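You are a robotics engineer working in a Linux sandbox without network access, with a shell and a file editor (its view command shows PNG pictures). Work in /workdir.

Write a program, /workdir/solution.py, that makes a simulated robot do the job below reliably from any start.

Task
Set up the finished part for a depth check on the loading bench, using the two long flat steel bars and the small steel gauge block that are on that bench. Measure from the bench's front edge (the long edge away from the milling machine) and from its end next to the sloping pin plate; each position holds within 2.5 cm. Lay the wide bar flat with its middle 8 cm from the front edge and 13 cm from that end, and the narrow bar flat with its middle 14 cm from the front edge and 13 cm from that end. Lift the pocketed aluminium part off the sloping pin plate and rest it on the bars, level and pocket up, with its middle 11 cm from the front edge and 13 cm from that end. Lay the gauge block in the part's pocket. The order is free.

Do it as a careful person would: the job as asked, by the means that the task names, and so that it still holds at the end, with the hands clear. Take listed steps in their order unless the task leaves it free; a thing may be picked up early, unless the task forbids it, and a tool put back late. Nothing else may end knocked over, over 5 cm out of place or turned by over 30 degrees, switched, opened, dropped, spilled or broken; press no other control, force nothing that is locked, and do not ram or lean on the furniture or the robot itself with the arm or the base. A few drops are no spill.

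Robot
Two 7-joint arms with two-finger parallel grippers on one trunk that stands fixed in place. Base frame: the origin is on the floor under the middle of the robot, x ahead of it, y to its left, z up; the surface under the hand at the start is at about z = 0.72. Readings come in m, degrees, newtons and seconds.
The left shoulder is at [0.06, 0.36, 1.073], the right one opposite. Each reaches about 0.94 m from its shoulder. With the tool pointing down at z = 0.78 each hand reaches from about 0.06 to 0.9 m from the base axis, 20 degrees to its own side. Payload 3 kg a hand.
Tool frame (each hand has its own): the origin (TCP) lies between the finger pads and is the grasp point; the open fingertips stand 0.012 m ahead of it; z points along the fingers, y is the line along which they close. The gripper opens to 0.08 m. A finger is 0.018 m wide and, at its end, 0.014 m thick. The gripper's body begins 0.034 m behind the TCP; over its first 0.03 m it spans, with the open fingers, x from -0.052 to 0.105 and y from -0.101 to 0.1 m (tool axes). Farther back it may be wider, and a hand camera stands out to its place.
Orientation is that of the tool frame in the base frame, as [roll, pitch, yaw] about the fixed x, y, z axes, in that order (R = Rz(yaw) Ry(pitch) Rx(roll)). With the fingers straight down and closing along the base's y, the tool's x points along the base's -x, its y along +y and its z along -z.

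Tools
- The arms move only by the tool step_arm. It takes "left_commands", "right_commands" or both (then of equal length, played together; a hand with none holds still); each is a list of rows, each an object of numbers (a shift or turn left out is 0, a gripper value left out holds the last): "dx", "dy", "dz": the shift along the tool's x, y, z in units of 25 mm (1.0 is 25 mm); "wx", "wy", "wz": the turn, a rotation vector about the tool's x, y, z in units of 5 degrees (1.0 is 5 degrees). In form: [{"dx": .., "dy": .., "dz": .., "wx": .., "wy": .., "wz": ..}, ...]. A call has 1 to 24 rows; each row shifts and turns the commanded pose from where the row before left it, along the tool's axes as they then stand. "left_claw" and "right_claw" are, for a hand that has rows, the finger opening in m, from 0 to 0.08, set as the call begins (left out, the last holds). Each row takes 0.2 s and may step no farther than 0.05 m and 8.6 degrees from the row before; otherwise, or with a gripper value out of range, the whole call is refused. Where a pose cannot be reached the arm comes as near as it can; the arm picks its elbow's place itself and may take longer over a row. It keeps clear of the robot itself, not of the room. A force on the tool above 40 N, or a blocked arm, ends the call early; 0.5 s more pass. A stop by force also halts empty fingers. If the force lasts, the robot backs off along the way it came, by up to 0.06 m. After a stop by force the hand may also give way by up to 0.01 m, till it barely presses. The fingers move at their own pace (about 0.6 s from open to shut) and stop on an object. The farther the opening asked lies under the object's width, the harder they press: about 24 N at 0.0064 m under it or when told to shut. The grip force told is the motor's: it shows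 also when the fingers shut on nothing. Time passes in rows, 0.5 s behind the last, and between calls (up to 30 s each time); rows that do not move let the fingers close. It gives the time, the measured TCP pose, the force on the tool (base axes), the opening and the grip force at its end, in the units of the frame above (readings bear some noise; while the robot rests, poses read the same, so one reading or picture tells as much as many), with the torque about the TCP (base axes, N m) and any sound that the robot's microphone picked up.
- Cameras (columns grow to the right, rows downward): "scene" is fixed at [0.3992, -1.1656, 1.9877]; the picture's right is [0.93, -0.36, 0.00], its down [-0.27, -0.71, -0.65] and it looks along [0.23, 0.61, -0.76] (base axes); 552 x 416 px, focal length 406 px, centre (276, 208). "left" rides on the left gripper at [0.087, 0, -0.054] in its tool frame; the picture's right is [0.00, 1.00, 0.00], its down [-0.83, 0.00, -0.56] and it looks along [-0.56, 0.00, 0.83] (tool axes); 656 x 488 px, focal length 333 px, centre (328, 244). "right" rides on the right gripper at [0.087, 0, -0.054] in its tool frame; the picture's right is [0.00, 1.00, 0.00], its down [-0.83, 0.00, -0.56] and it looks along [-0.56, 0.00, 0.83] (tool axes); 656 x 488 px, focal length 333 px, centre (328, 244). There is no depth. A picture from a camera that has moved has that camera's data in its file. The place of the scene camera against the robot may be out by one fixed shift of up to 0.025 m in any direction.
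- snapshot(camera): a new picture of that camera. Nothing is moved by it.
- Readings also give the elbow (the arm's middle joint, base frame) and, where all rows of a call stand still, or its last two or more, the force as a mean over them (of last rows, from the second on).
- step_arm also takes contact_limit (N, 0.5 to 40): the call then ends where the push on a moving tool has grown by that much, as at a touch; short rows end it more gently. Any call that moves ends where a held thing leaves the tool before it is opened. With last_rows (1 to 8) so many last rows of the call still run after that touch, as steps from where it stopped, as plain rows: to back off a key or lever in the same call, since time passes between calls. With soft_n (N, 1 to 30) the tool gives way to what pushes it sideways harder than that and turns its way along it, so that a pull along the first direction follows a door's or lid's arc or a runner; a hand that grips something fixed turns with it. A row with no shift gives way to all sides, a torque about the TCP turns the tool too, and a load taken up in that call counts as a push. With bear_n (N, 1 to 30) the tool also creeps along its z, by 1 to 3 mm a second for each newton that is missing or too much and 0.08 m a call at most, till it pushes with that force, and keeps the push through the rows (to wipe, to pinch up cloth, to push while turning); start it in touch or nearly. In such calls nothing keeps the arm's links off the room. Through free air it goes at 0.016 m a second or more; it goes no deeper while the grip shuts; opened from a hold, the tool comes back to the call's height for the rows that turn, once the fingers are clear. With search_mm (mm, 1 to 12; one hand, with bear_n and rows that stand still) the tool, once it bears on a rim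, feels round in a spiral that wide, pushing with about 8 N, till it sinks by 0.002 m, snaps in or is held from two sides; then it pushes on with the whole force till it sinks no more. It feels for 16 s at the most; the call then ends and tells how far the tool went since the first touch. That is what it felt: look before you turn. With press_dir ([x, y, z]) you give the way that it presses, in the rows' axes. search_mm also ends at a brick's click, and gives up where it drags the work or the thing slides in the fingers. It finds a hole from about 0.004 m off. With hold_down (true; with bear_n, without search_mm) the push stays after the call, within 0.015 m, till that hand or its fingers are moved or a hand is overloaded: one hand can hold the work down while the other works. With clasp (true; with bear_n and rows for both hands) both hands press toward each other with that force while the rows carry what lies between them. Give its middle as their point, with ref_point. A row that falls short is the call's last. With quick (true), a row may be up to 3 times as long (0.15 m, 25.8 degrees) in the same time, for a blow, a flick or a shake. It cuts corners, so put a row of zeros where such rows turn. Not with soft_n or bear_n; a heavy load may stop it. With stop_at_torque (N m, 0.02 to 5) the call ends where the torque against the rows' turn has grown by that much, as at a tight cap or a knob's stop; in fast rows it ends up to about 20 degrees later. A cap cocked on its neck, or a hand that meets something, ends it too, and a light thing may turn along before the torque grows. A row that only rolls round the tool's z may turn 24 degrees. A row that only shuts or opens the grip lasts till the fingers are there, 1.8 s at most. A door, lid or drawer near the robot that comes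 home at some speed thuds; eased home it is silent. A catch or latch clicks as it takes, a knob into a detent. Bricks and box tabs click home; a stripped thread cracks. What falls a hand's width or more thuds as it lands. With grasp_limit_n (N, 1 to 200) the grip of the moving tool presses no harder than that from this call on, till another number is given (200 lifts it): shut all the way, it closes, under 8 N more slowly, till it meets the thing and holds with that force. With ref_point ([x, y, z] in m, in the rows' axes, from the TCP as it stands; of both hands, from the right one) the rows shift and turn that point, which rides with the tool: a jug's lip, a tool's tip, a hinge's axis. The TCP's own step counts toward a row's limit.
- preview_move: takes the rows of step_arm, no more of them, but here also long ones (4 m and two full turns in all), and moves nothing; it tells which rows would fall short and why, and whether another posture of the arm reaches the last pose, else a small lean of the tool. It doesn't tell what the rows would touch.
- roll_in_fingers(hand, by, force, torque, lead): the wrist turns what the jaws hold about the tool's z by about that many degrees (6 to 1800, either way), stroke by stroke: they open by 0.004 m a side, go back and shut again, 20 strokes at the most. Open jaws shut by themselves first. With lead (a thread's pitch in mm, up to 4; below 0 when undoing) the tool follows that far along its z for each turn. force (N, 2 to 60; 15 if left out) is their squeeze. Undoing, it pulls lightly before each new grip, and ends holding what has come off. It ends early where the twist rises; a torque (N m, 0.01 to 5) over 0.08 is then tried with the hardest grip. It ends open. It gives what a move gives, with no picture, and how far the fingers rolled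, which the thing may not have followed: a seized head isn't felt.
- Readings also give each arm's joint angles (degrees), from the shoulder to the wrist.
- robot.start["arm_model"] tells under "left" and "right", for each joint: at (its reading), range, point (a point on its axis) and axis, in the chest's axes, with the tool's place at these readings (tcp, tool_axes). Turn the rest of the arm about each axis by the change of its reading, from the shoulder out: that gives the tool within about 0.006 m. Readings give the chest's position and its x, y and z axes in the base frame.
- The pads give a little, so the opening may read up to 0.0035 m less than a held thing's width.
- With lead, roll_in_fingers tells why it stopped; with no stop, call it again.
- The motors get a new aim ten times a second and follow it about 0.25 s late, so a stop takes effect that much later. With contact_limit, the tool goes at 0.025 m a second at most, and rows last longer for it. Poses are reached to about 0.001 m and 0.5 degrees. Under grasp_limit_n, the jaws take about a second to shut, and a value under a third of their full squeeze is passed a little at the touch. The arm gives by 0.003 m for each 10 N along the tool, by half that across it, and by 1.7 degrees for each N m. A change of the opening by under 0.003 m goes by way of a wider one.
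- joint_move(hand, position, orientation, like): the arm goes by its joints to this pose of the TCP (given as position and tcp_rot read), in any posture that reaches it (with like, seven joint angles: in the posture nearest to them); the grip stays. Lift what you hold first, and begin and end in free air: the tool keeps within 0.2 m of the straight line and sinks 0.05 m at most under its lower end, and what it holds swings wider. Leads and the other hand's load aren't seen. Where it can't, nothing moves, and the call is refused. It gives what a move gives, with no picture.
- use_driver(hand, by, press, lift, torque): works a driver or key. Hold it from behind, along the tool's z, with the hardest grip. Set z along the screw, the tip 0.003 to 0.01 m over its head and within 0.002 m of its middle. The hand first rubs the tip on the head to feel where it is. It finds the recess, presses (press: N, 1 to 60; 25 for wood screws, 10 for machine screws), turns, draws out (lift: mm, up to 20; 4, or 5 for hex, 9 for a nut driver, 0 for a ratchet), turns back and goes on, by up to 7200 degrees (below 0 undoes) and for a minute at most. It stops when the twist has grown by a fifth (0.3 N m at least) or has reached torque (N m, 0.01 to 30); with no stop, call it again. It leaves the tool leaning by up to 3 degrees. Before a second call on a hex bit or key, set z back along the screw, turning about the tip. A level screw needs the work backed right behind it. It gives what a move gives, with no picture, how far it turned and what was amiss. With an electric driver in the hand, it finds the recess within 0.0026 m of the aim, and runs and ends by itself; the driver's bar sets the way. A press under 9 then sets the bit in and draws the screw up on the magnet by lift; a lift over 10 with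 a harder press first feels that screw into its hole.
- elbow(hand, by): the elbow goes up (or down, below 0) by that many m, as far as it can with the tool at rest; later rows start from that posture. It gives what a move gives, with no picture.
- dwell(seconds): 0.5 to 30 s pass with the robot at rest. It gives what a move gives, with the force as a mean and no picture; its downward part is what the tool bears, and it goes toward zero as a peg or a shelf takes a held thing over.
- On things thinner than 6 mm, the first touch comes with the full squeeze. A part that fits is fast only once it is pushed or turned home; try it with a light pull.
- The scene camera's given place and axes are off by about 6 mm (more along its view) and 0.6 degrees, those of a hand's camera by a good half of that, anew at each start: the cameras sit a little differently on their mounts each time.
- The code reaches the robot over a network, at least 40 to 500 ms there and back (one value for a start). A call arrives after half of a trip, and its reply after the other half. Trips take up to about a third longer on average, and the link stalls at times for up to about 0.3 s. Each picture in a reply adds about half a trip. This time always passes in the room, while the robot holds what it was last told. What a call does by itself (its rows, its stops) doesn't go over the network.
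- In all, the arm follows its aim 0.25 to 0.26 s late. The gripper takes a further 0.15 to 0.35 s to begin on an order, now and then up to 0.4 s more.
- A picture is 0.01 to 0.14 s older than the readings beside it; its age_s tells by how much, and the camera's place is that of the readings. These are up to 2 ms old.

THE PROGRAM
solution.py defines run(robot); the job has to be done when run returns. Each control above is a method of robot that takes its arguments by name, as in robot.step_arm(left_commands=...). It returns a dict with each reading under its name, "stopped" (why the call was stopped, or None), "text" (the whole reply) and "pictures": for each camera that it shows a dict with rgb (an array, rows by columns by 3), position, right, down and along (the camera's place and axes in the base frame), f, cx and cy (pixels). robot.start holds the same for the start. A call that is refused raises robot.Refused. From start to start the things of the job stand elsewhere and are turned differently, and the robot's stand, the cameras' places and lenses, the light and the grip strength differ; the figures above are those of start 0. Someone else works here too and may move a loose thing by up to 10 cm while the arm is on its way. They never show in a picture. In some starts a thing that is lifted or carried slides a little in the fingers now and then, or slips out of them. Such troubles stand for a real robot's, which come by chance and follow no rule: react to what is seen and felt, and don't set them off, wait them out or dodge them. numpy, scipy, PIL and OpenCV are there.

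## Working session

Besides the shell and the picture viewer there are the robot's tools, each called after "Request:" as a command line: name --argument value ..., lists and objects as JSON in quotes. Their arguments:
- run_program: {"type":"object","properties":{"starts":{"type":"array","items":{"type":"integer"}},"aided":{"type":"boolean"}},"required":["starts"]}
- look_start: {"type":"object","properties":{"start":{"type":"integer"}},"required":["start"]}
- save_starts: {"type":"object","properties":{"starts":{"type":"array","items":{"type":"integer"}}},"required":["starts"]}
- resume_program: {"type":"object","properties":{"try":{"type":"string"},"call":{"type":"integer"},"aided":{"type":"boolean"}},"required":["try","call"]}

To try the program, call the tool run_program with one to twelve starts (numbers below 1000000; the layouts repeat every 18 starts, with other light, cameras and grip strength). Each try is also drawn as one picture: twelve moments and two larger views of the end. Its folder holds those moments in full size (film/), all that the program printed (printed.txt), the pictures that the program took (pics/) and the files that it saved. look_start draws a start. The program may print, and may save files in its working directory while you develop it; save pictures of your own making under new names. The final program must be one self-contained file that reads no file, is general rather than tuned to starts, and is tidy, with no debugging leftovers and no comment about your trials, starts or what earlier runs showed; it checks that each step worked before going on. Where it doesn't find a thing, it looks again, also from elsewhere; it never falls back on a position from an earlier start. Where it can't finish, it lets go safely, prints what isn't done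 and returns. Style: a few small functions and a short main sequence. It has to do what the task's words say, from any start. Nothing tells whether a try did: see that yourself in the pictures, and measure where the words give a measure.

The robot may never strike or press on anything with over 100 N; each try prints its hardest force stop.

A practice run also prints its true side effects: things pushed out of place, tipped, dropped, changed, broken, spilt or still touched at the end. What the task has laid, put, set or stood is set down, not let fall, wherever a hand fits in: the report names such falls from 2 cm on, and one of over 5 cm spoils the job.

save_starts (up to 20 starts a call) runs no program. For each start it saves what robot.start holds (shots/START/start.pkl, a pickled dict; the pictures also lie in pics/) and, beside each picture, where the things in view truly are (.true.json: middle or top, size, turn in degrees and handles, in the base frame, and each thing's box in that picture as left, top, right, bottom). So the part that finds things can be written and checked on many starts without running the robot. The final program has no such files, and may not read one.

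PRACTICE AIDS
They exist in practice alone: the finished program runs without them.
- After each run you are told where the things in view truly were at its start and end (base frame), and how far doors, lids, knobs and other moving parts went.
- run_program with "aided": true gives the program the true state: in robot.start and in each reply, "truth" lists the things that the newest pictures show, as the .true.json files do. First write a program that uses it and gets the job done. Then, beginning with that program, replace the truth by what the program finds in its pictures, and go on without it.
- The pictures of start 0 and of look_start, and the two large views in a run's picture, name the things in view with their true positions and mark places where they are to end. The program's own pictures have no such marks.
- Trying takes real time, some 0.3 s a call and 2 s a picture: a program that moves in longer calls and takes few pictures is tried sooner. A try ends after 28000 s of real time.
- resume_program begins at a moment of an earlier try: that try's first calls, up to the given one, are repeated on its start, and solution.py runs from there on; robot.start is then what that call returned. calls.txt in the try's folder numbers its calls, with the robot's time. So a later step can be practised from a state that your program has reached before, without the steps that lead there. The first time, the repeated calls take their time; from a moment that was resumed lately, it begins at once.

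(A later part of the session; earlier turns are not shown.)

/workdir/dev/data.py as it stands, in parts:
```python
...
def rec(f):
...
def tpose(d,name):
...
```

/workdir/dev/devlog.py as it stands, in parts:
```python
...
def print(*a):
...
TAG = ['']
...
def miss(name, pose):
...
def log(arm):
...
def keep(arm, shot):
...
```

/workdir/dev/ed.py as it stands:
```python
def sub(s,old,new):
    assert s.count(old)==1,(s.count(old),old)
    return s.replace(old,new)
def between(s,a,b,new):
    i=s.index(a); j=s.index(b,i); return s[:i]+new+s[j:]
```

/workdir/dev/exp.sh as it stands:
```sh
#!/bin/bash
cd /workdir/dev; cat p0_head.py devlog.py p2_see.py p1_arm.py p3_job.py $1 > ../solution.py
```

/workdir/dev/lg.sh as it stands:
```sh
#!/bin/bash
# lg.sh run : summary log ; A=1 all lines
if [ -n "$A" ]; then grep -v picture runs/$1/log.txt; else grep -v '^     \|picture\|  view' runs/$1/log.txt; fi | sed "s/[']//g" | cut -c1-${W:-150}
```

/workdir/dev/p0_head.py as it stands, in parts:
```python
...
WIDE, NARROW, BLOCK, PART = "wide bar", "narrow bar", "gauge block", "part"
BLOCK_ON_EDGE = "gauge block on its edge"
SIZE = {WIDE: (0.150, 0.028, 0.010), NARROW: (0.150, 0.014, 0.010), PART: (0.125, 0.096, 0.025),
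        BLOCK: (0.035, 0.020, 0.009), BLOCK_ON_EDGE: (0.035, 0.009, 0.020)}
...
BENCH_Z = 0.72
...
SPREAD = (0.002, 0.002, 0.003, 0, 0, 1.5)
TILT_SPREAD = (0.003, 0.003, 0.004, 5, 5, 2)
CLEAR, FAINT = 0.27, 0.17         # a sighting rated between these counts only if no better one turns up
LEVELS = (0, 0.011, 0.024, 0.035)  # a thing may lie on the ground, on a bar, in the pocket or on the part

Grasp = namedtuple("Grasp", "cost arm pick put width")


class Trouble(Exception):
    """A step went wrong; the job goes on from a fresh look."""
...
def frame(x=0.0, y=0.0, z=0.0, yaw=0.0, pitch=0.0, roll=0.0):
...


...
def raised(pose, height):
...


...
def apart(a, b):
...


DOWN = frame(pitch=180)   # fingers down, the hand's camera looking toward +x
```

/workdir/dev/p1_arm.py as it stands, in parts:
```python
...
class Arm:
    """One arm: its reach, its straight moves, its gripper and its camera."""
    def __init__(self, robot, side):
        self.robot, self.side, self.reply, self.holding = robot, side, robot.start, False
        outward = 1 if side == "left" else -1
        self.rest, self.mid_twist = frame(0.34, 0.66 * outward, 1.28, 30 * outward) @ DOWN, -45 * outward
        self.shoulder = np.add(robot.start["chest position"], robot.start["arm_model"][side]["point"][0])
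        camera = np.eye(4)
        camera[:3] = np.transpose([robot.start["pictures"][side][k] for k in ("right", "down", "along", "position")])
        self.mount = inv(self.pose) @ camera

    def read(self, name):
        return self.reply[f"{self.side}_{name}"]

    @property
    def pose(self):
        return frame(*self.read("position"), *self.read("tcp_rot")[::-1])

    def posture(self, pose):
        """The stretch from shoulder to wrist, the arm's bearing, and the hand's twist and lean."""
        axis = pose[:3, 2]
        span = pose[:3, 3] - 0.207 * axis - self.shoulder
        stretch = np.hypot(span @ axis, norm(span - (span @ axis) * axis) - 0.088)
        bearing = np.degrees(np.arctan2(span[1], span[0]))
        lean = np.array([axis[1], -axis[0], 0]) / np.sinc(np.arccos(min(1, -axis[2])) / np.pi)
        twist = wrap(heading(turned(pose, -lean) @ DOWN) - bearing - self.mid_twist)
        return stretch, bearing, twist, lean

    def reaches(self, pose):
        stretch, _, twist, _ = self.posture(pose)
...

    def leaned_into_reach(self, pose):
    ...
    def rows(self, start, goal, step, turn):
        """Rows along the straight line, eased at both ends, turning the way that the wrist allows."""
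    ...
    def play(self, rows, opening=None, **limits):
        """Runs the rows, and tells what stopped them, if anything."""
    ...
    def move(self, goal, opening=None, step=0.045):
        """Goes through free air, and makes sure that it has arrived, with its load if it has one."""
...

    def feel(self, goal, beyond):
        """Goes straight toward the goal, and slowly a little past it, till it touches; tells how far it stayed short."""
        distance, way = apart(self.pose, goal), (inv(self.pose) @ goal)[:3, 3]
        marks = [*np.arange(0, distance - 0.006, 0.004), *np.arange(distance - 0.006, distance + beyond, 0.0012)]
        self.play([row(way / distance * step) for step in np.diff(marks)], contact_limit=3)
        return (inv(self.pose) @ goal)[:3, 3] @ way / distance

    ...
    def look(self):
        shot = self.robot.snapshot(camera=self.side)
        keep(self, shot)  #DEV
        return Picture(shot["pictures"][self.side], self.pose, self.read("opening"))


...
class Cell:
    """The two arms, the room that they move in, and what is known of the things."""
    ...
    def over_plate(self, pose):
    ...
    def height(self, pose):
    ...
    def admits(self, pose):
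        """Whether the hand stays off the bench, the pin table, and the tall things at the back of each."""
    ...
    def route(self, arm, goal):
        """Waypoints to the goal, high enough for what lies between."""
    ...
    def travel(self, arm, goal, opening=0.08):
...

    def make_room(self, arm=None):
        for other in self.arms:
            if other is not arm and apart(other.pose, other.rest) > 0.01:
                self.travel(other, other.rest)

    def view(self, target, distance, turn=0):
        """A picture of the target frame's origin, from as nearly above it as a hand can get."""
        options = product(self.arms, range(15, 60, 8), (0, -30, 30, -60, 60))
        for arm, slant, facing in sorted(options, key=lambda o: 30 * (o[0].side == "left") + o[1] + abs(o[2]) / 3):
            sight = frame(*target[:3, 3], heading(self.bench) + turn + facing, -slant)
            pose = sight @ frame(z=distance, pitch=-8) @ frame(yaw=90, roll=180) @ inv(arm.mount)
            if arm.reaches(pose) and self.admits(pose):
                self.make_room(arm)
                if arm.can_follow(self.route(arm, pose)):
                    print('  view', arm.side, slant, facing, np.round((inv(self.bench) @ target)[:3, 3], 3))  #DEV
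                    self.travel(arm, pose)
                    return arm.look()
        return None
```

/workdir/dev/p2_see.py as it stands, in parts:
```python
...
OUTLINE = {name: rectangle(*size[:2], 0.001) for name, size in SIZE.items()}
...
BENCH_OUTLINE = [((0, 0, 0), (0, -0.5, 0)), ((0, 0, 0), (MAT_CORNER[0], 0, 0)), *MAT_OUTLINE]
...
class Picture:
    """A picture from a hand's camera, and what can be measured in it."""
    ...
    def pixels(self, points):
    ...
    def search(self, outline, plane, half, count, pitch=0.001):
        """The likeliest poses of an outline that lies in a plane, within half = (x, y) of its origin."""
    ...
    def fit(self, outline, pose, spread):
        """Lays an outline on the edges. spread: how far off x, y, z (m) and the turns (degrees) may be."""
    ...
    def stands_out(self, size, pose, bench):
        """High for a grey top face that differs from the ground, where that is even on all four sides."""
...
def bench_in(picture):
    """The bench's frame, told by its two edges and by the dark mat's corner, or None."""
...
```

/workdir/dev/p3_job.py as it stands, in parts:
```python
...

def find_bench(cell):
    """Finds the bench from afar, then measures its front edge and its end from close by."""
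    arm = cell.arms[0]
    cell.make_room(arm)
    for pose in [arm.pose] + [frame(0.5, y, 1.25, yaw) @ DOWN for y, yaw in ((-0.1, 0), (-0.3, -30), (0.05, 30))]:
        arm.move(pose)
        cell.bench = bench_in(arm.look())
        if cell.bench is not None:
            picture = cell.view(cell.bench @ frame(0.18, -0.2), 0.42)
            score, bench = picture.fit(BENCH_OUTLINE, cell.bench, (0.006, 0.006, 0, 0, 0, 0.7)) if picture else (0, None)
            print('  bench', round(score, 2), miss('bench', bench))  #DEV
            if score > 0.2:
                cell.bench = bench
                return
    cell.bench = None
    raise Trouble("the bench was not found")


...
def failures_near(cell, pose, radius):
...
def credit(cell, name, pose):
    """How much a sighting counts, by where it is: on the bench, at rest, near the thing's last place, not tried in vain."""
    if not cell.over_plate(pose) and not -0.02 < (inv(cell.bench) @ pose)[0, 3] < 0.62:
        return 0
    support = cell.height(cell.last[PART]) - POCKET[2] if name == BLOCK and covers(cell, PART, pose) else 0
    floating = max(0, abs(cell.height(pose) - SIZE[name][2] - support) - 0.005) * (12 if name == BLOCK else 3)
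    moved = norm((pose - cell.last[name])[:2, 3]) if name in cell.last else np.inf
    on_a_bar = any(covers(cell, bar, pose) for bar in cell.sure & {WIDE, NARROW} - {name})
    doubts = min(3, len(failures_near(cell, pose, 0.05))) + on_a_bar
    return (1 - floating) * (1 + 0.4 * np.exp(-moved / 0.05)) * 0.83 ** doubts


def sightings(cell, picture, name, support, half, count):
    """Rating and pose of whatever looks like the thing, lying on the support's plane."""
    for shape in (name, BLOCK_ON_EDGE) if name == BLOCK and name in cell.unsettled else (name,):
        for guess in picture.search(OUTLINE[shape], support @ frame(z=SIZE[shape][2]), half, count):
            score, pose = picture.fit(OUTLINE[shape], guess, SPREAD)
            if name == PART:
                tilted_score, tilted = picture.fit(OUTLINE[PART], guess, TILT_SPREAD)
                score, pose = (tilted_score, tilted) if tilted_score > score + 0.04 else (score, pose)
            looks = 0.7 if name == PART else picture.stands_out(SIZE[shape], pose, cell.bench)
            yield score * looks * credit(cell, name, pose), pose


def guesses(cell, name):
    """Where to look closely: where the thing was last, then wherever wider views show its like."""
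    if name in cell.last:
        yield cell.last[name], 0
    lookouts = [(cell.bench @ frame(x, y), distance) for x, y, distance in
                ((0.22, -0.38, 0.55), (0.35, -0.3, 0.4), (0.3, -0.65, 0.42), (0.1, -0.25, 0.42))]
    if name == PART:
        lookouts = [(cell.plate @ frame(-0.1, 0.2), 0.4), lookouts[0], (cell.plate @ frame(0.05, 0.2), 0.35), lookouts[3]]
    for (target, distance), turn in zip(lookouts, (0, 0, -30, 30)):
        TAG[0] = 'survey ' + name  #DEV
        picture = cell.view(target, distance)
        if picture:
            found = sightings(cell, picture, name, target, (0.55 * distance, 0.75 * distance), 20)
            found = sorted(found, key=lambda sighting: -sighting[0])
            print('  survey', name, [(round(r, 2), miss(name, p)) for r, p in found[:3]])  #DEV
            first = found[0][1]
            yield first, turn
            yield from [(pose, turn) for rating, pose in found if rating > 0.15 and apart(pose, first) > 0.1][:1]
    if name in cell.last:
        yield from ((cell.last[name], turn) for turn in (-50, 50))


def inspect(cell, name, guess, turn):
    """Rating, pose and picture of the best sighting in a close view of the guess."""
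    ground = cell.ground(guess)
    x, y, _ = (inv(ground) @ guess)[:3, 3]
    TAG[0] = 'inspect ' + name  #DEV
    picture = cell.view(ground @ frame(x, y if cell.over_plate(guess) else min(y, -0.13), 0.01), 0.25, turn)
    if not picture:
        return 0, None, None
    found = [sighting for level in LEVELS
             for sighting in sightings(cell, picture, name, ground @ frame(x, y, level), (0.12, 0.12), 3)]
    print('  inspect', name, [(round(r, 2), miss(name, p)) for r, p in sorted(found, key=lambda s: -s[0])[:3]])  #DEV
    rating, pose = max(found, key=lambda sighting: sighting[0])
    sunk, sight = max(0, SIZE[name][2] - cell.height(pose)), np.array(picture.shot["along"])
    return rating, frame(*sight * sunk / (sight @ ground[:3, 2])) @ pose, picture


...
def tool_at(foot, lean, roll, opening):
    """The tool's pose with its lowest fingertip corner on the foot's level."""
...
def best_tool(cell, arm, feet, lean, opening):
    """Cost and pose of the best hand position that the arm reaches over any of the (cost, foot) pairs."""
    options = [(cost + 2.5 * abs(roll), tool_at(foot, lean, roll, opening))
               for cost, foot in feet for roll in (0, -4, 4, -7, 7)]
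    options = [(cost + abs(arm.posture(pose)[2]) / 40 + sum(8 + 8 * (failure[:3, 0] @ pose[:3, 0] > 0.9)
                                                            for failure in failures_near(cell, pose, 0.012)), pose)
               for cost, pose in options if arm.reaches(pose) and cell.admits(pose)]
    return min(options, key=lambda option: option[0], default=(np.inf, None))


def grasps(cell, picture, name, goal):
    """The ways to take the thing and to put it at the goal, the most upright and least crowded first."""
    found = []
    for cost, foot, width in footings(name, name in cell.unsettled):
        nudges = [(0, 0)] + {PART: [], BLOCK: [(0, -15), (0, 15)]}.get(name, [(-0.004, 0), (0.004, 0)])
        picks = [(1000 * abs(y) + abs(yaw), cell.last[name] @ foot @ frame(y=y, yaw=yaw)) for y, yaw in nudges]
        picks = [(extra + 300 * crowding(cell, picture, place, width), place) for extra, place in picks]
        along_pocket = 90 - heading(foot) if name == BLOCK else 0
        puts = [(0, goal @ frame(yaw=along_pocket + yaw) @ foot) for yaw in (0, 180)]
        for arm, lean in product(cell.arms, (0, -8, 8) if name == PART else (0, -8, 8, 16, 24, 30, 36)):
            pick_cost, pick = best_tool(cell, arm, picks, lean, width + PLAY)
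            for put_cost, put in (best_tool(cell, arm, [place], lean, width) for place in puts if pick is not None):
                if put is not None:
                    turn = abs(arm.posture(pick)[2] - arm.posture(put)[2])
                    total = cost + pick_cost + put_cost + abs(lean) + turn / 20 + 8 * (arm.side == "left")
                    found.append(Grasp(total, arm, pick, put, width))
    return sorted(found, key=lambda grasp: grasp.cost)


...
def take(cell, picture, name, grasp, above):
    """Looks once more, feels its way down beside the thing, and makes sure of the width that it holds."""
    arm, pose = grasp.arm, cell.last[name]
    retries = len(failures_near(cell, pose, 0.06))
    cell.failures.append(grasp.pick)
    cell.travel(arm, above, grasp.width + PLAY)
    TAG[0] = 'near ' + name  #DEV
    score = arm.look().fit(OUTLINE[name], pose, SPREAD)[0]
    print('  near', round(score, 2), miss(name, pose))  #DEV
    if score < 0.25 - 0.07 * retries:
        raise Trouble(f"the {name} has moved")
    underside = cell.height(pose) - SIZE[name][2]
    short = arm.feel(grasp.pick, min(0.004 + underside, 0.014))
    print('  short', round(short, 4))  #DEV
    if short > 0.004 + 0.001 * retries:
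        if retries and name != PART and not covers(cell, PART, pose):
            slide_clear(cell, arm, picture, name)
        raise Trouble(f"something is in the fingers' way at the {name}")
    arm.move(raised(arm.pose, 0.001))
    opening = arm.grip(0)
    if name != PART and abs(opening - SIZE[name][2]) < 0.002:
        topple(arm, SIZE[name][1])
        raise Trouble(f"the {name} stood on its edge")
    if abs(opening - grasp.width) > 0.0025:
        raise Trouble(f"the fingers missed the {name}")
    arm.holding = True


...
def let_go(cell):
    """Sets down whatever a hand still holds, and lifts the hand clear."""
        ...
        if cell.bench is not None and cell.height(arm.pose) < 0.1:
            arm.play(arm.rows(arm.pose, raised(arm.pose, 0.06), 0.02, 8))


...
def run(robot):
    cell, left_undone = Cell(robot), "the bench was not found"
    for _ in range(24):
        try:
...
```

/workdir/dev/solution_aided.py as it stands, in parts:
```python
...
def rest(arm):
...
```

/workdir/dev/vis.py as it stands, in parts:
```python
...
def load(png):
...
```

View /workdir/v/a.png

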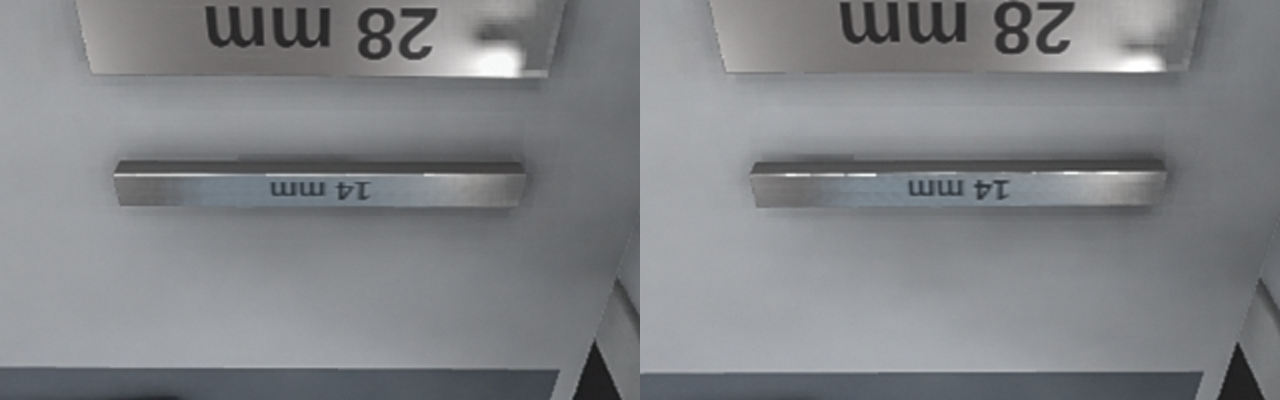

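```bash
cd /workdir/dev; cat > t9.py <<'E'
exec(open('/workdir/dev/data.py').read())
exec(open('/workdir/dev/p3_job.py').read())
import re
class C(Cell):
    def __init__(s,b): s.bench=b; s.last={}; s.sure=set(); s.unsettled=set(); s.failures=[]
runs=sorted(glob.glob('/workdir/runs/01[45]_start*'))[int(sys.argv[1])::2]
out=[]
for r in runs:
    for l in open(r+'/log.txt'):
        m=re.match(r'\s+picture (\d+)',l)
        if m: last=int(m[1])
        if l.startswith('  bench'): k=last
    d=rec(r+'/k%03d.pkl'%k); P=d['P']; b=d['bench']
    s1,p1=P.fit(BENCH_OUTLINE,P.fit(BENCH_OUTLINE,b,(0.006,0.006,0,0,0,0.7))[1],(0.006,0.006,0.008,0,0,0.7))
    e=(BENCH_Z+0.0007-p1[2,3])/P.shot['along'][2]; bench=frame(*e*np.array(P.shot['along']))@p1; bench[2,3]=BENCH_Z
    n=0
    for f in sorted(glob.glob(r+'/k*.pkl')):
        h=pickle.load(open(f,'rb'))
        if not h['tag'].startswith('inspect') or h['side']!='right' or h['tag'].endswith('part'): continue
        d=rec(f); name=d['tag'].split(' ',1)[1]
        if name not in d['T'] or 'bench' not in d: continue
        P=d['P']; P.shot['position']=np.array(P.shot['position'])+e*np.array(P.shot['along'])
        tp=tpose(d,name); c=C(bench)
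        if d['T'][name]['tilt']>5 or norm(P.pixels(tp[:3,3])-(328,244))>200: continue
        n+=1
        if n>22: break
        if PART in d['T']: c.last[PART]=tpose(d,PART)
        x,y,_=(inv(bench)@tp)[:3,3]; S=[]
        for level in LEVELS:
            for guess in P.search(OUTLINE[name],bench@frame(x,y,level+SIZE[name][2]),(0.12,0.12),3):
                score,pose=P.fit(OUTLINE[name],guess,SPREAD)
                S.append((score,P.stands_out(SIZE[name],pose,bench),credit(c,name,pose),c.height(pose)-SIZE[name][2],pose))
        out.append((f[14:],name,tp,S))
pickle.dump(out,open(f'/tmp/s9_{sys.argv[1]}.pkl','wb'))
E
(OMP_NUM_THREADS=1 python3 t9.py 0 & OMP_NUM_THREADS=1 python3 t9.py 1; wait); ls -la /tmp/s9_*
```

```text
-rw-r--r-- 1 agent agent 568422 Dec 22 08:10 /tmp/s9_0.pkl
-rw-r--r-- 1 agent agent 592687 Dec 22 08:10 /tmp/s9_1.pkl
```

```bash
cd /workdir/dev; cat > t10.py <<'E'
exec(open('/workdir/dev/data.py').read())
D=pickle.load(open('/tmp/s9_0.pkl','rb'))+pickle.load(open('/tmp/s9_1.pkl','rb'))
print(len(D))
def fl(name,h,tp,tol,k):
    sup=0.025 if name==BLOCK and tp[2,3]>0.745 else 0
    return 1-max(0,abs(h-sup)-tol)*k
def r0(name,S,tp): return max(S,key=lambda s:s[0]*s[1]*s[2])
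def r1(name,S,tp):
    b=r0(name,S,tp); return max([s for s in S if apart(s[4],b[4])<0.03],key=lambda s:s[0]*s[2])
def mk(tol,kb,kr):
    def r(name,S,tp):
        b=r0(name,S,tp); return max([s for s in S if apart(s[4],b[4])<0.03],key=lambda s:s[0]*fl(name,s[3],tp,tol,kb if name==BLOCK else kr))
    return r
def mk2(p,tol,kb,kr):
    return lambda name,S,tp: max(S,key=lambda s:s[0]*s[1]**p*fl(name,s[3],tp,tol,kb if name==BLOCK else kr))
for label,rule in [('rating',r0),('score',r1),('tight',mk(0.002,20,8)),('tight rating',mk2(1,0.002,20,8)),('tight sqrt',mk2(0.5,0.002,20,8))]:
    print(label)
    for n in (WIDE,NARROW,BLOCK):
        E=[]
        for f,name,tp,S in D:
            if name==n:
                s=rule(name,S,tp); E.append((f,(s[4]-tp)[:3,3]*1000,s[0]*s[1]*s[2]))
        runs={}
        for f,e,_ in E: runs.setdefault(f[:11],[]).append(e)
        dev=np.array([[norm((e-np.median(runs[f[:11]],0))[:2]),e[2]] for f,e,_ in E])
        print('  ',n,len(E),'xy>3:',(dev[:,0]>3).sum(),'xy>6:',(dev[:,0]>6).sum(),'|z|>4:',(abs(dev[:,1])>4).sum(),'zmean %.1f'%np.median(dev[:,1]),'rating p5 %.2f'%np.percentile([e[2] for e in E],5))
E
python3 t10.py
```

```text
384
rating
   wide bar 157 xy>3: 7 xy>6: 0 |z|>4: 20 zmean -0.2 rating p5 0.23
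   narrow bar 123 xy>3: 25 xy>6: 11 |z|>4: 27 zmean -0.2 rating p5 0.17
   gauge block 104 xy>3: 4 xy>6: 2 |z|>4: 24 zmean 2.3 rating p5 0.26
score
   wide bar 157 xy>3: 3 xy>6: 0 |z|>4: 4 zmean -0.3 rating p5 0.23
   narrow bar 123 xy>3: 7 xy>6: 2 |z|>4: 6 zmean -0.4 rating p5 0.16
   gauge block 104 xy>3: 3 xy>6: 1 |z|>4: 23 zmean 2.3 rating p5 0.26
tight
   wide bar 157 xy>3: 3 xy>6: 0 |z|>4: 3 zmean -0.3 rating p5 0.23
   narrow bar 123 xy>3: 4 xy>6: 2 |z|>4: 0 zmean -0.5 rating p5 0.16
   gauge block 104 xy>3: 2 xy>6: 1 |z|>4: 15 zmean 2.1 rating p5 0.26
tight rating
   wide bar 157 xy>3: 6 xy>6: 0 |z|>4: 14 zmean -0.2 rating p5 0.23
   narrow bar 123 xy>3: 23 xy>6: 11 |z|>4: 20 zmean -0.4 rating p5 0.17
   gauge block 104 xy>3: 2 xy>6: 1 |z|>4: 16 zmean 2.1 rating p5 0.26
tight sqrt
   wide bar 157 xy>3: 4 xy>6: 0 |z|>4: 7 zmean -0.3 rating p5 0.23
   narrow bar 123 xy>3: 7 xy>6: 4 |z|>4: 8 zmean -0.4 rating p5 0.16
   gauge block 104 xy>3: 2 xy>6: 1 |z|>4: 15 zmean 2.1 rating p5 0.26
```

```bash
cd /workdir/dev; cat > t11.py <<'E'
exec(open('/workdir/dev/data.py').read())
rng=np.random.default_rng(int(sys.argv[1]))
out=[]
for r in sorted(glob.glob('/workdir/runs/01[45]_start*'))[int(sys.argv[1])::2]:
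    n=0
    for f in sorted(glob.glob(r+'/k*.pkl')):
        h=pickle.load(open(f,'rb'))
        if not h['tag'].startswith('near'): continue
        d=rec(f); name=d['tag'].split(' ',1)[1]
        if name not in d['T'] or 'bench' not in d: continue
        P=d['P']; tp=tpose(d,name)
        if norm((P.shot['tool']-tp)[:2,3])>0.048 or (d['T'][name]['tilt']>3 and name!=PART): continue
        n+=1
        if n>9: break
        s0,p0=P.fit(OUTLINE[name],tp,(0.004,0.004,0.005,0,0,1.5))
        row=[f[14:],name,s0]
        for spread in (SPREAD,(0.0035,0.0035,0.003,0,0,1.5),(0.005,0.005,0.003,0,0,2)):
            a=rng.uniform(0,6.3); off=frame(0.008*np.cos(a),0.008*np.sin(a),0)
            row.append([P.fit(OUTLINE[name],p0@off,spread)[0]]+[P.fit(OUTLINE[name],p0@frame(x),spread)[0] for x in (0.05,-0.05)])
        out.append(row)
pickle.dump(out,open(f'/tmp/s11_{sys.argv[1]}.pkl','wb'))
E
(OMP_NUM_THREADS=1 python3 t11.py 0 & OMP_NUM_THREADS=1 python3 t11.py 1; wait); python3 - <<'E'
import pickle,numpy as np
D=pickle.load(open('/tmp/s11_0.pkl','rb'))+pickle.load(open('/tmp/s11_1.pkl','rb'))
for n in ('wide bar','narrow bar','gauge block','part'):
    R=[d for d in D if d[1]==n]
    print(n,len(R),'true',np.percentile([d[2] for d in R],(0,5,20,50)).round(2))
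    for k in (3,4,5):
        print('    off8',np.percentile([d[k][0] for d in R],(0,5,20,50)).round(2),'moved',np.percentile([d[k][1:] for d in R],(50,80,95,100)).round(2))
E
```

```text
wide bar 40 true [0.41 0.43 0.44 0.47]
    off8 [0.05 0.16 0.33 0.45] moved [0.29 0.38 0.41 0.43]
    off8 [0.3  0.42 0.44 0.47] moved [0.3  0.38 0.41 0.44]
    off8 [0.27 0.4  0.43 0.45] moved [0.27 0.36 0.4  0.44]
narrow bar 32 true [0.44 0.46 0.47 0.49]
    off8 [0.09 0.2  0.39 0.47] moved [0.3  0.37 0.41 0.43]
    off8 [0.37 0.45 0.47 0.49] moved [0.31 0.36 0.41 0.44]
    off8 [0.44 0.45 0.46 0.48] moved [0.32 0.36 0.39 0.4 ]
gauge block 28 true [0.4  0.42 0.45 0.52]
    off8 [0.12 0.21 0.43 0.5 ] moved [0.04 0.05 0.09 0.16]
    off8 [0.4  0.41 0.45 0.52] moved [0.06 0.09 0.12 0.16]
    off8 [0.4  0.41 0.45 0.51] moved [0.06 0.09 0.12 0.16]
part 33 true [0.25 0.28 0.36 0.42]
    off8 [0.13 0.15 0.25 0.31] moved [0.13 0.16 0.17 0.18]
    off8 [0.24 0.29 0.37 0.41] moved [0.14 0.19 0.25 0.26]
    off8 [0.27 0.28 0.34 0.4 ] moved [0.15 0.22 0.26 0.3 ]
```

```bash
cd /workdir/dev; python3 - <<'E'
s=open('t11.py').read()
i=s.index("        for spread in"); j=s.index("        out.append(row)")
s=s[:i]+'''        for spread in ((0.02,0.0035,0.003,0,0,1.5),(0.035,0.0035,0.003,0,0,1.5)):
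            a=rng.uniform(0,6.3); off=frame(0.008*np.cos(a),0.008*np.sin(a),0)
            R=[]
            for g in (p0@off,p0@frame(0.05),p0@frame(-0.05),p0@frame(0.09),p0@frame(-0.09)):
                sc,p=P.fit(OUTLINE[name],g,spread); R.append((sc,apart(p,g)))
            row.append(R)
'''+s[j:]
open('t12.py','w').write(s)
E
(OMP_NUM_THREADS=1 python3 t12.py 0 & OMP_NUM_THREADS=1 python3 t12.py 1; wait); python3 - <<'E'
import pickle,numpy as np
D=pickle.load(open('/tmp/s11_0.pkl','rb'))+pickle.load(open('/tmp/s11_1.pkl','rb'))
for n in ('wide bar','narrow bar','gauge block','part'):
    R=[d for d in D if d[1]==n]
    print(n,len(R))
    for k in (3,4):
        A=np.array([d[k] for d in R]); ok=(A[...,0]>0.25)&(A[...,1]<0.02)
        print('    accepted',ok.mean(0).round(2), 'true scores',np.percentile(A[:,0,0],(0,5,50)).round(2),'dist',np.percentile(A[:,0,1],(50,95,100)).round(3))
E
```

```text
wide bar 40
    accepted [1.   0.62 0.   0.62 0.02] true scores [0.27 0.41 0.45] dist [0.008 0.009 0.012]
    accepted [1.   0.4  0.   0.55 0.  ] true scores [0.34 0.4  0.45] dist [0.008 0.009 0.011]
narrow bar 32
    accepted [1.   0.44 0.06 0.75 0.  ] true scores [0.41 0.43 0.47] dist [0.008 0.008 0.009]
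    accepted [1.   0.38 0.06 0.75 0.  ] true scores [0.43 0.43 0.48] dist [0.008 0.009 0.012]
gauge block 28
    accepted [1. 0. 0. 0. 0.] true scores [0.39 0.41 0.5 ] dist [0.008 0.009 0.011]
    accepted [0.96 0.   0.   0.   0.  ] true scores [0.21 0.31 0.5 ] dist [0.008 0.012 0.1  ]
part 33
    accepted [1.   0.   0.   0.03 0.  ] true scores [0.26 0.27 0.41] dist [0.008 0.009 0.012]
    accepted [0.97 0.   0.   0.   0.03] true scores [0.25 0.29 0.41] dist [0.008 0.008 0.008]
```

```bash
cd /workdir/dev; python3 - <<'E'
from ed import *
s=open('p0_head.py').read()
s=sub(s,'''TILT_SPREAD = (0.003, 0.003, 0.004, 5, 5, 2)
''','''TILT_SPREAD = (0.003, 0.003, 0.004, 5, 5, 2)
LOOSE_SPREAD = (0.02, 0.0035, 0.003, 0, 0, 1.5)
''')
s=sub(s,'''Grasp = namedtuple("Grasp", "cost arm pick put width")
''','''Sighting = namedtuple("Sighting", "rating match pose")
Grasp = namedtuple("Grasp", "cost arm pick put width")
''')
open('p0_head.py','w').write(s)

s=open('p1_arm.py').read()
s=sub(s,'''        self.shoulder = np.add(robot.start["chest position"], robot.start["arm_model"][side]["point"][0])
''','''        model = robot.start["arm_model"][side]
        self.shoulder, self.ranges = np.add(robot.start["chest position"], model["point"][0]), model["range"]
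''')
s=sub(s,'''        self.mount = inv(self.pose) @ camera
''','''        self.mount = inv(self.pose) @ camera
        self.camera_ahead = 0.0   # how far along its view the camera sits from its given place
''')
s=sub(s,'''    def posture(self, pose):
''','''    @property
    def cramped(self):
        """Whether the elbow is past its full stretch, or any joint at its end."""
        angles = self.read("joint angles")
        return angles[3] < 30 or abs(np.transpose(self.ranges) - angles).min() < 3

    def posture(self, pose):
''')
s=sub(s,'''    def feel(self, goal, beyond):
''','''    def unwind(self):
        """Goes to its rest by its joints, into a posture like the one that it began in."""
        orientation = Rotation.from_matrix(self.rest[:3, :3]).as_euler("xyz", degrees=True)
        self.reply = self.robot.joint_move(hand=self.side, position=self.rest[:3, 3].tolist(),
                                           orientation=orientation.tolist(),
                                           like=list(self.robot.start[f"{self.side}_joint angles"]))
        print('  unwind'); log(self)  #DEV

    def feel(self, goal, beyond):
''')
s=sub(s,'''        shot = self.robot.snapshot(camera=self.side)
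        keep(self, shot)  #DEV
        return Picture(shot["pictures"][self.side], self.pose, self.read("opening"))
''','''        reply = self.robot.snapshot(camera=self.side)
        shot = reply["pictures"][self.side]
        shot["position"] = shot["position"] + self.camera_ahead * np.array(shot["along"])
        keep(self, reply)  #DEV
        return Picture(shot, self.pose, self.read("opening"))
''')
s=between(s,'    def make_room(self','            sight = frame','''    def nearer_arm(self, pose):
        return self.arms[int(self.over_plate(pose))]

    def make_room(self, arm=None):
        """Takes the other arm to its rest. A cramped arm goes there too, and starts afresh."""
        for each in self.arms:
            if each.cramped:
                for pose in self.route(each, each.rest)[:-1]:
                    each.play(each.rows(each.pose, pose, 0.045, 8))
                each.unwind()
            elif each is not arm and apart(each.pose, each.rest) > 0.01:
                self.travel(each, each.rest)

    def view(self, target, distance, turn=0, arms=None):
        """A picture of the target frame's origin, from as nearly above it as a hand can get."""
        def cost(option):
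            arm, slant, facing = option
            return 30 * (arm is not self.nearer_arm(target)) + slant + abs(facing) / 3

        for arm, slant, facing in sorted(product(arms or self.arms, range(15, 60, 8), (0, -30, 30, -60, 60)), key=cost):
''')
open('p1_arm.py','w').write(s)

s=open('p3_job.py').read()
s=between(s,'def find_bench','def gap','''def measure_bench(cell, arm):
    """The bench's frame from close by, or None. The bench's height tells where the arm's camera really sits."""
    TAG[0] = 'bench'  #DEV
    picture = cell.view(cell.bench @ frame(0.18, -0.2), 0.42, arms=[arm])
    if not picture:
        return None
    rough = picture.fit(BENCH_OUTLINE, cell.bench, (0.008, 0.008, 0, 0, 0, 0.7))[1]
    score, seen = picture.fit(BENCH_OUTLINE, rough, (0.006, 0.006, 0.008, 0, 0, 0.7))
    sight = np.array(picture.shot["along"])
    error = (BENCH_Z - seen[2, 3]) / sight[2]
    print('  bench', arm.side, round(score, 2), round(error, 4), miss('bench', frame(*error * sight) @ seen))  #DEV
    if score < 0.25:
        return None
    arm.camera_ahead += error
    return frame(*error * sight) @ seen


def find_bench(cell):
    """Finds the bench from afar, then measures it with each hand's camera."""
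    right, left = cell.arms
    cell.make_room(right)
    for pose in [right.pose] + [frame(0.5, y, 1.25, yaw) @ DOWN for y, yaw in ((-0.1, 0), (-0.3, -30), (0.05, 30))]:
        right.move(pose)
        cell.bench = bench_in(right.look())
        if cell.bench is not None:
            cell.bench = measure_bench(cell, right)
        if cell.bench is not None:
            measure_bench(cell, left)
            return
    raise Trouble("the bench was not found")


''')
s=sub(s,"- support) - 0.005) * (12 if name == BLOCK else 3)","- support) - 0.003) * (12 if name == BLOCK else 6)")
s=between(s,'def sightings','def guesses','''def sightings(cell, picture, name, support, half, count):
    """Whatever looks like the thing, lying on the support's plane."""
    for shape in (name, BLOCK_ON_EDGE) if name == BLOCK and name in cell.unsettled else (name,):
        for guess in picture.search(OUTLINE[shape], support @ frame(z=SIZE[shape][2]), half, count):
            score, pose = picture.fit(OUTLINE[shape], guess, SPREAD)
            if name == PART:
                tilted_score, tilted = picture.fit(OUTLINE[PART], guess, TILT_SPREAD)
                score, pose = (tilted_score, tilted) if tilted_score > score + 0.04 else (score, pose)
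            match = score * credit(cell, name, pose)
            looks = 0.7 if name == PART else picture.stands_out(SIZE[shape], pose, cell.bench)
            yield Sighting(match * looks, match, pose)


''')
s=between(s,'            found = sorted(found, key','    if name in cell.last:\n        yield from ((','''            first, *others = sorted(found, key=lambda sighting: -sighting.rating)
            print('  survey', name, [(round(r, 2), miss(name, p)) for r, _, p in [first] + others[:2]])  #DEV
            yield first.pose, turn
            yield from [(s.pose, turn) for s in others if s.rating > 0.15 and apart(s.pose, first.pose) > 0.1][:1]
''')
s=between(s,"    print('  inspect', name","    sunk, sight",'''    best = max(found, key=lambda sighting: sighting.rating)
    pose = max((s for s in found if apart(s.pose, best.pose) < 0.03), key=lambda sighting: sighting.match).pose
    print('  inspect', name, round(best.rating, 2), miss(name, pose), [(round(r, 2), miss(name, p)) for r, _, p in sorted(found, key=lambda s: -s[0]) if apart(p, pose) > 0.03][:1])  #DEV
''')
s=sub(s,"    return rating, frame(*sight","    return best.rating, frame(*sight")
s=between(s,"    options = [(cost + 2.5","def grasps",'''    def strain(pose):
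        stretch, _, twist, _ = arm.posture(pose)
        failed = sum(8 + 8 * (failure[:3, 0] @ pose[:3, 0] > 0.9) for failure in failures_near(cell, pose, 0.012))
        return 150 * max(0, stretch - 0.68) + abs(twist) / 40 + failed

    options = [(cost + 2.5 * abs(roll), tool_at(foot, lean, roll, opening))
               for cost, foot in feet for roll in (0, -4, 4, -7, 7)]
    options = [(cost + strain(pose), pose) for cost, pose in options if arm.reaches(pose) and cell.admits(pose)]
    return min(options, key=lambda option: option[0], default=(np.inf, None))


''')
s=sub(s,'''                    total = cost + pick_cost + put_cost + abs(lean) + turn / 20 + 8 * (arm.side == "left")
''','''                    farther = arm is not cell.nearer_arm(cell.last[name])
                    total = cost + pick_cost + put_cost + abs(lean) + turn / 20 + 8 * farther
''')
s=sub(s,'''    score = arm.look().fit(OUTLINE[name], pose, SPREAD)[0]
    print('  near', round(score, 2), miss(name, pose))  #DEV
    if score < 0.25 - 0.07 * retries:
''','''    score, seen = arm.look().fit(OUTLINE[name], pose, LOOSE_SPREAD)
    print('  near', round(score, 2), round(apart(seen, pose), 3), miss(name, pose))  #DEV
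    if score < 0.23 - 0.06 * retries or apart(seen, pose) > 0.02 * (1 + retries):
''')
s=sub(s,"            arm.play(arm.rows(arm.pose, raised(arm.pose, 0.06), 0.02, 8))","            arm.play(arm.rows(arm.pose, arm.leaned_into_reach(raised(arm.pose, 0.06)), 0.02, 8))")
s=sub(s,"for _ in range(24):","for _ in range(32):")
open('p3_job.py','w').write(s)
E
cat > x_unwind.py <<'E'

def run(robot):
    cell = Cell(robot)
    find_bench(cell)
    r, l = cell.arms
    cell.make_room(r)
    cell.travel(r, frame(0.37, 0.37, 1.0, 0, -14) @ DOWN)
    for z in (1.07, 1.13, 1.16):
        r.play(r.rows(r.pose, frame(0.40, 0.39, z, 0, -14) @ DOWN, 0.02, 8))
        print('cramped', r.cramped, r.posture(r.pose)[0])
    r.play(r.rows(r.pose, frame(0.33, 0.37, 1.1, 90, 0) @ DOWN, 0.045, 8))
    print('cramped', r.cramped)
    cell.view(cell.bench @ frame(0.11, -0.13), 0.25)
    print('cramped', r.cramped)
    cell.make_room(l)
    cell.travel(l, frame(0.6, 0.05, 0.8) @ DOWN)
    for x in (0.7, 0.8):
        l.play(l.rows(l.pose, frame(x, 0.05, 0.8) @ DOWN, 0.02, 8))
        print('cramped', l.cramped, l.posture(l.pose)[0])
    cell.make_room(l)
    print('cramped', l.cramped)
E
./exp.sh x_unwind.py
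```

```text
(no output)
```

Request:
run_program --starts '[48]' --aided true

```text
start 48: the program ran to its end; ended at 84 s after 35 calls; force stops 0; side effects: none; picture: runs/016_start48/film.png
truly, at the start (base frame, m): steel parallel middle [0.641, -0.252, 0.725], turned -90.0 degrees; loading bench top top [0.86, -0.42, 0.72], turned -90.0 degrees; steel parallel middle [0.553, -0.328, 0.725], turned -90.0 degrees; milled part middle [0.366, 0.373, 0.946], turned -90.0 degrees; gauge block middle [0.71, -0.23, 0.724], turned -20.0 degrees
truly, at the end (base frame, m): steel parallel middle [0.641, -0.252, 0.725], turned -90.0 degrees; loading bench top top [0.86, -0.42, 0.72], turned -90.0 degrees; steel parallel middle [0.553, -0.328, 0.725], turned -90.0 degrees; milled part middle [0.366, 0.373, 0.946], turned -90.0 degrees; gauge block middle [0.71, -0.23, 0.724], turned -20.0 degrees; wiping cloth middle [0.855, -0.003, 0.73], turned -87.0 degrees; height gauge middle [1.085, 0.037, 0.858], turned -90.0 degrees; digital scale tare button middle [0.984, -0.243, 0.739], slid to -0.0 (shut 0.0, open 0.002); gauge slider middle [1.145, 0.034, 0.908], slid to 0.0015 (shut 0.0, open 0.09); digital scale middle [1.07, -0.188, 0.729], turned -90.0 degrees; aluminium blank middle [0.85, -0.383, 0.732], turned -92.0 degrees
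truly, parts that move: first stand drawer slides from 0 (shut) to 340 (open) mm: 0 at the start, 0 to 0 on the way, 0 at the end; second stand drawer slides from 0 (shut) to 340 (open) mm: 0 at the start, 0 to 0 on the way, 0 at the end; gauge slider slides from 0 (shut) to 90 (open) mm: 1.5 at the start, 1.5 to 1.5 on the way, 1.5 at the end; digital scale tare button slides from 0 (shut) to 2 (open) mm: -0 at the start, -0 to -0 on the way, -0 at the end
```

```bash
cd /workdir; A=1 W=220 dev/lg.sh 016_start48
```

```text
      3.7 l [0.3402, 0.6606, 1.2795] F [-1.2, 0.1, -0.4] o 0.08 0.0 [-16, -28, -23, 113, -10, 92, -7]  
      4.7 r [0.5147, -0.2624, 1.2443] F [-0.1, 0.7, 0.2] o 0.0802 0.0 [6, -17, 5, 111, 2, 86, 11]  
   bench 0.85
  view right 15 0 [ 0.18 -0.2   0.  ]
      9.4 r [0.6522, -0.0264, 1.0565] F [-0.8, -0.2, 0.2] o 0.0802 0.0 [18, 32, 14, 74, -2, 84, 31]  
  bench right 0.52 -0.0008 e-4 -3 y-0.4
      15.7 r [0.341, -0.6566, 1.2773] F [0.1, -0.1, -0.7] o 0.0802 0.1 [-15, -28, -23, 114, -11, 93, -6]  
      16.8 r [0.3397, -0.6594, 1.2781] F [-0.1, -0.5, 0.9] o 0.0802 0.0 [-15, -28, -24, 113, -11, 93, -6]  
  view left 15 0 [ 0.18 -0.2   0.  ]
      22.7 l [0.6496, -0.0094, 1.133] F [0.7, 0.0, 0.5] o 0.08 0.0 [20, 39, 18, 53, -5, 99, 36]  
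      24.0 l [0.6546, -0.0207, 1.1304] F [0.0, 0.0, -0.1] o 0.08 0.0 [22, 43, 18, 46, -6, 101, 36]  
      25.0 l [0.6509, -0.0228, 1.1296] F [1.3, -0.2, -1.1] o 0.08 0.0 [22, 42, 18, 48, -6, 101, 36]  
      26.4 l [0.6501, -0.0216, 1.0576] F [-0.2, -0.6, 0.5] o 0.08 0.1 [20, 39, 18, 64, -5, 88, 35]  
  bench left 0.52 -0.0009 e4 -9 y0.1
      28.5 l [0.6515, -0.0231, 1.1294] F [0.2, -0.4, 0.3] o 0.08 0.0 [22, 42, 18, 48, -5, 101, 35]  
      34.1 l [0.3416, 0.6479, 1.2783] F [0.0, 0.1, 0.4] o 0.08 0.1 [-15, -29, -22, 114, -11, 93, -6]  
      35.4 l [0.3362, 0.6597, 1.2808] F [-0.7, 0.6, 0.7] o 0.08 0.1 [-16, -28, -23, 114, -11, 93, -6]  
      41.1 r [0.3626, 0.1281, 1.1667] F [0.3, -0.2, -0.6] o 0.0802 0.1 [-9, -10, 66, 112, 1, 62, 64]  
      44.2 r [0.3726, 0.37, 1.1277] F [-1.0, 0.9, 0.5] o 0.0802 0.2 [50, 53, 47, 43, -51, 86, 82]  
      46.1 r [0.3699, 0.3702, 1.0008] F [-0.6, -0.5, 0.9] o 0.0802 0.0 [48, 59, 47, 52, -53, 81, 85]  
      47.8 r [0.3842, 0.3797, 1.0363] F [0.5, 0.1, 0.6] o 0.0802 0.2 [60, 67, 43, 24, -53, 91, 75]  
cramped True 0.7183505656951179
      49.4 r [0.3845, 0.3794, 1.0403] F [-0.8, 0.5, -1.0] o 0.0802 0.0 [61, 66, 36, 24, -47, 90, 74]  
cramped True 0.7184975165360137
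      50.6 r [0.3851, 0.3783, 1.0434] F [-0.1, 0.6, 0.0] o 0.0802 0.2 [60, 63, 33, 29, -43, 88, 75]  
cramped True 0.7183864330912171
      53.5 r [0.3628, 0.3724, 1.066] F [0.5, -0.5, -0.6] o 0.0802 0.1 [68, 58, 4, 30, -11, 89, 32]  
cramped False
  view right 15 0 [ 0.11 -0.13  0.  ]
      55.6 r [0.3624, 0.3724, 1.1294] F [0.5, -0.1, 0.4] o 0.0802 0.0 [67, 44, 5, 48, -11, 77, 34]  
      59.3 r [0.6284, 0.0473, 1.1295] F [-0.7, -0.7, -0.7] o 0.0802 0.1 [34, 38, -2, 53, 7, 98, 34]  
      61.7 r [0.6261, 0.0477, 0.8921] F [0.2, 0.0, 0.4] o 0.0802 0.0 [34, 43, 0, 80, 7, 67, 31]  
cramped False
      68.1 r [0.3603, -0.6031, 1.2493] F [0.1, 0.2, -0.2] o 0.0802 0.1 [7, -37, -32, 121, -19, 92, 8]  
      69.9 r [0.3381, -0.6602, 1.2809] F [-0.2, -0.5, 0.1] o 0.0802 0.0 [6, -34, -36, 113, -20, 96, 2]  
      75.3 l [0.6005, 0.0499, 1.1307] F [-0.6, -0.5, -0.9] o 0.08 0.0 [12, 12, 20, 95, -4, 74, 33]  
      78.6 l [0.5984, 0.0493, 0.8015] F [-0.4, 0.0, -0.8] o 0.08 0.1 [16, 37, 14, 110, -14, 35, 39]  
      81.0 l [0.6997, 0.0502, 0.7984] F [1.2, -0.3, 0.8] o 0.08 0.0 [16, 50, 12, 86, -13, 46, 33]  
cramped False 0.6260804012366621
      83.5 l [0.7996, 0.0497, 0.8003] F [-0.6, 0.4, -0.3] o 0.08 0.0 [19, 76, 11, 36, -11, 69, 26]  
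cramped False 0.7170935987209223
cramped False
```

```bash
cd /workdir/dev; cat > x_unwind.py <<'E'

def run(robot):
    cell = Cell(robot)
    find_bench(cell)
    r, l = cell.arms
    cell.view(cell.plate @ frame(-0.14, 0.19), 0.25, arms=[r])
    cell.travel(r, frame(0.39, 0.373, 1.0, 90, 0) @ DOWN @ frame(roll=14))
    for z in (1.07, 1.13, 1.16):
        r.play(r.rows(r.pose, raised(r.pose, z - r.pose[2, 3]), 0.02, 8))
        print('cramped', r.cramped, r.posture(r.pose)[0])
    cell.view(cell.bench @ frame(0.11, -0.13), 0.25)
    print('cramped', r.cramped)
    cell.make_room(l)
    cell.travel(l, frame(0.6, 0.05, 0.8) @ DOWN)
    for x in (0.7, 0.84):
        l.play(l.rows(l.pose, frame(x, 0.0, 0.8) @ DOWN, 0.02, 8))
        print('cramped', l.cramped, l.posture(l.pose)[0])
    Arm.cramped = property(lambda s: s is l)
    cell.make_room(l)
    print(l.reply['text'])
E
./exp.sh x_unwind.py
```

```text
(no output)
```

Request:
run_program --starts '[48]' --aided true

```text
start 48: the program ran to its end; ended at 103 s after 42 calls; force stops 0; side effects: none; picture: runs/017_start48/film.png
truly, at the start (base frame, m): steel parallel middle [0.641, -0.252, 0.725], turned -90.0 degrees; loading bench top top [0.86, -0.42, 0.72], turned -90.0 degrees; steel parallel middle [0.553, -0.328, 0.725], turned -90.0 degrees; milled part middle [0.366, 0.373, 0.946], turned -90.0 degrees; gauge block middle [0.71, -0.23, 0.724], turned -20.0 degrees
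truly, at the end (base frame, m): steel parallel middle [0.641, -0.252, 0.725], turned -90.0 degrees; loading bench top top [0.86, -0.42, 0.72], turned -90.0 degrees; steel parallel middle [0.553, -0.328, 0.725], turned -90.0 degrees; milled part middle [0.366, 0.373, 0.946], turned -90.0 degrees; gauge block middle [0.71, -0.23, 0.724], turned -20.0 degrees
truly, parts that move: first stand drawer slides from 0 (shut) to 340 (open) mm: 0 at the start, 0 to 0 on the way, 0 at the end; second stand drawer slides from 0 (shut) to 340 (open) mm: 0 at the start, 0 to 0 on the way, 0 at the end; gauge slider slides from 0 (shut) to 90 (open) mm: 1.5 at the start, 1.5 to 1.5 on the way, 1.5 at the end
```

```bash
cd /workdir; A=1 W=220 dev/lg.sh 017_start48 | tail -n +15
```

```text
      28.5 l [0.6519, -0.0228, 1.1303] F [-0.1, 0.8, -0.4] o 0.08 0.1 [22, 42, 18, 47, -5, 101, 36]  
      34.1 l [0.3439, 0.6494, 1.2749] F [0.9, -0.1, -0.2] o 0.08 0.1 [-16, -29, -22, 115, -10, 92, -6]  
      35.3 l [0.339, 0.6606, 1.2785] F [-0.1, 0.7, -0.7] o 0.08 0.0 [-16, -28, -23, 114, -11, 93, -7]  
  view right 39 0 [-0.136  0.19   0.216]
      41.4 r [0.3176, 0.1288, 1.1687] F [0.1, 0.1, -0.6] o 0.0802 0.1 [-14, -20, 70, 112, 12, 69, 60]  
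      44.5 r [0.3138, 0.3695, 1.1288] F [-0.2, 0.2, 0.2] o 0.0802 0.1 [-84, -54, 125, 44, 31, 88, 62]  
      45.7 r [0.3108, 0.3705, 1.0983] F [-0.2, 0.5, 0.6] o 0.0802 0.2 [-81, -55, 124, 49, 31, 85, 61]  
      47.5 r [0.3113, 0.371, 1.1284] F [-0.3, -0.4, -0.4] o 0.0802 0.1 [-83, -54, 124, 44, 32, 88, 61]  
      51.9 r [0.392, 0.3725, 1.1332] F [-0.1, 0.0, 0.8] o 0.0802 0.1 [-92, -53, 135, 44, 24, 78, -30]  
      53.8 r [0.3908, 0.3736, 0.9981] F [0.3, -0.4, -0.1] o 0.0802 0.1 [-94, -61, 139, 46, 23, 76, -30]  
      56.1 r [0.3884, 0.3709, 1.0661] F [0.2, 0.0, 0.5] o 0.0802 0.1 [-100, -63, 141, 27, 22, 88, -27]  
cramped True 0.7190545960559885
      57.3 r [0.3887, 0.3694, 1.0714] F [-0.3, 0.3, 0.3] o 0.0802 0.0 [-100, -63, 141, 27, 22, 89, -28]  
cramped True 0.7195278826181628
      58.6 r [0.3877, 0.3675, 1.0825] F [-0.6, -0.9, -0.2] o 0.0802 0.1 [-103, -60, 152, 27, 12, 89, -26]  
cramped True 0.7190560732519866
      59.8 r [0.3882, 0.3664, 1.1297] F [0.2, -0.5, 0.0] o 0.0802 0.0 [-94, -51, 140, 43, 19, 80, -29]  
  unwind
      65.9 r [0.3399, -0.66, 1.2804] F [0.0, 0.3, -0.1] o 0.0802 0.1 [-18, -28, -21, 113, -10, 93, -7]  
  view right 15 0 [ 0.11 -0.13  0.  ]
      72.0 r [0.6031, -0.0058, 0.9241] F [-0.3, -0.4, -0.2] o 0.0802 0.0 [16, 32, 19, 95, -5, 62, 38]  
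      73.9 r [0.6256, 0.049, 0.8948] F [0.1, 0.5, 0.1] o 0.0802 0.0 [21, 44, 18, 80, -7, 67, 38]  
cramped False
      80.1 r [0.3632, -0.604, 1.2469] F [-0.3, 0.2, 0.2] o 0.0802 0.0 [-16, -31, -16, 122, -9, 89, -2]  
      81.9 r [0.3396, -0.6589, 1.2784] F [0.2, -0.2, -0.3] o 0.0802 0.1 [-18, -27, -21, 113, -9, 93, -7]  
      87.4 l [0.5991, 0.0491, 1.1337] F [0.2, -0.3, 0.4] o 0.08 0.1 [12, 12, 20, 95, -4, 74, 33]  
      90.6 l [0.5979, 0.0498, 0.7995] F [0.5, -0.3, 1.1] o 0.08 0.1 [16, 37, 14, 110, -14, 35, 39]  
      93.2 l [0.7011, -0.0007, 0.8011] F [0.2, -0.1, 0.8] o 0.08 0.1 [20, 54, 12, 77, -13, 50, 36]  
cramped False 0.6514111281370991
      95.6 l [0.7798, 0.0018, 0.8009] F [0.5, 0.5, -0.5] o 0.08 0.1 [23, 80, 11, 28, -11, 72, 29]  
cramped True 0.7190735371804416
      98.6 l [0.7798, -0.0003, 1.1287] F [0.2, 0.1, 0.1] o 0.08 0.0 [21, 46, 11, 46, -8, 75, 29]  
  unwind
      102.5 l [0.3408, 0.6596, 1.2795] F [-0.8, -0.2, -1.3] o 0.08 0.1 [-21, -27, -19, 114, -9, 92, -9]  
time_s: 102.5
left_position: [0.3408, 0.6596, 1.2795]
left_tcp_rot: [179.8, 0.0, -150.2]
left_contact_force: [-0.8, -0.2, -1.3]
left_ft_torque: [0.01, 0.01, 0.0]
left_opening: 0.08
left_grasp_force: 0.1
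left_joint angles: [-21.3, -27.0, -18.7, 113.5, -8.6, 92.2, -8.6]
left_elbow: [-0.0171, 0.356, 1.3889]
right_position: [0.3402, -0.6592, 1.2784]
right_tcp_rot: [179.8, -0.4, 149.8]
right_contact_force: [-0.2, 1.1, 0.6]
right_ft_torque: [-0.02, 0.0, 0.01]
right_opening: 0.0802
right_grasp_force: 0.1
right_joint angles: [-18.2, -27.4, -21.1, 113.4, -9.4, 92.7, -7.3]
right_elbow: [-0.021, -0.3626, 1.3867]
chest position: [-0.0, -0.0001, 1.0731]
chest axes: [[1.0, 0.0, 0.0], [0.0, 1.0, 0.0], [0.0, 0.0, 1.0]]
```

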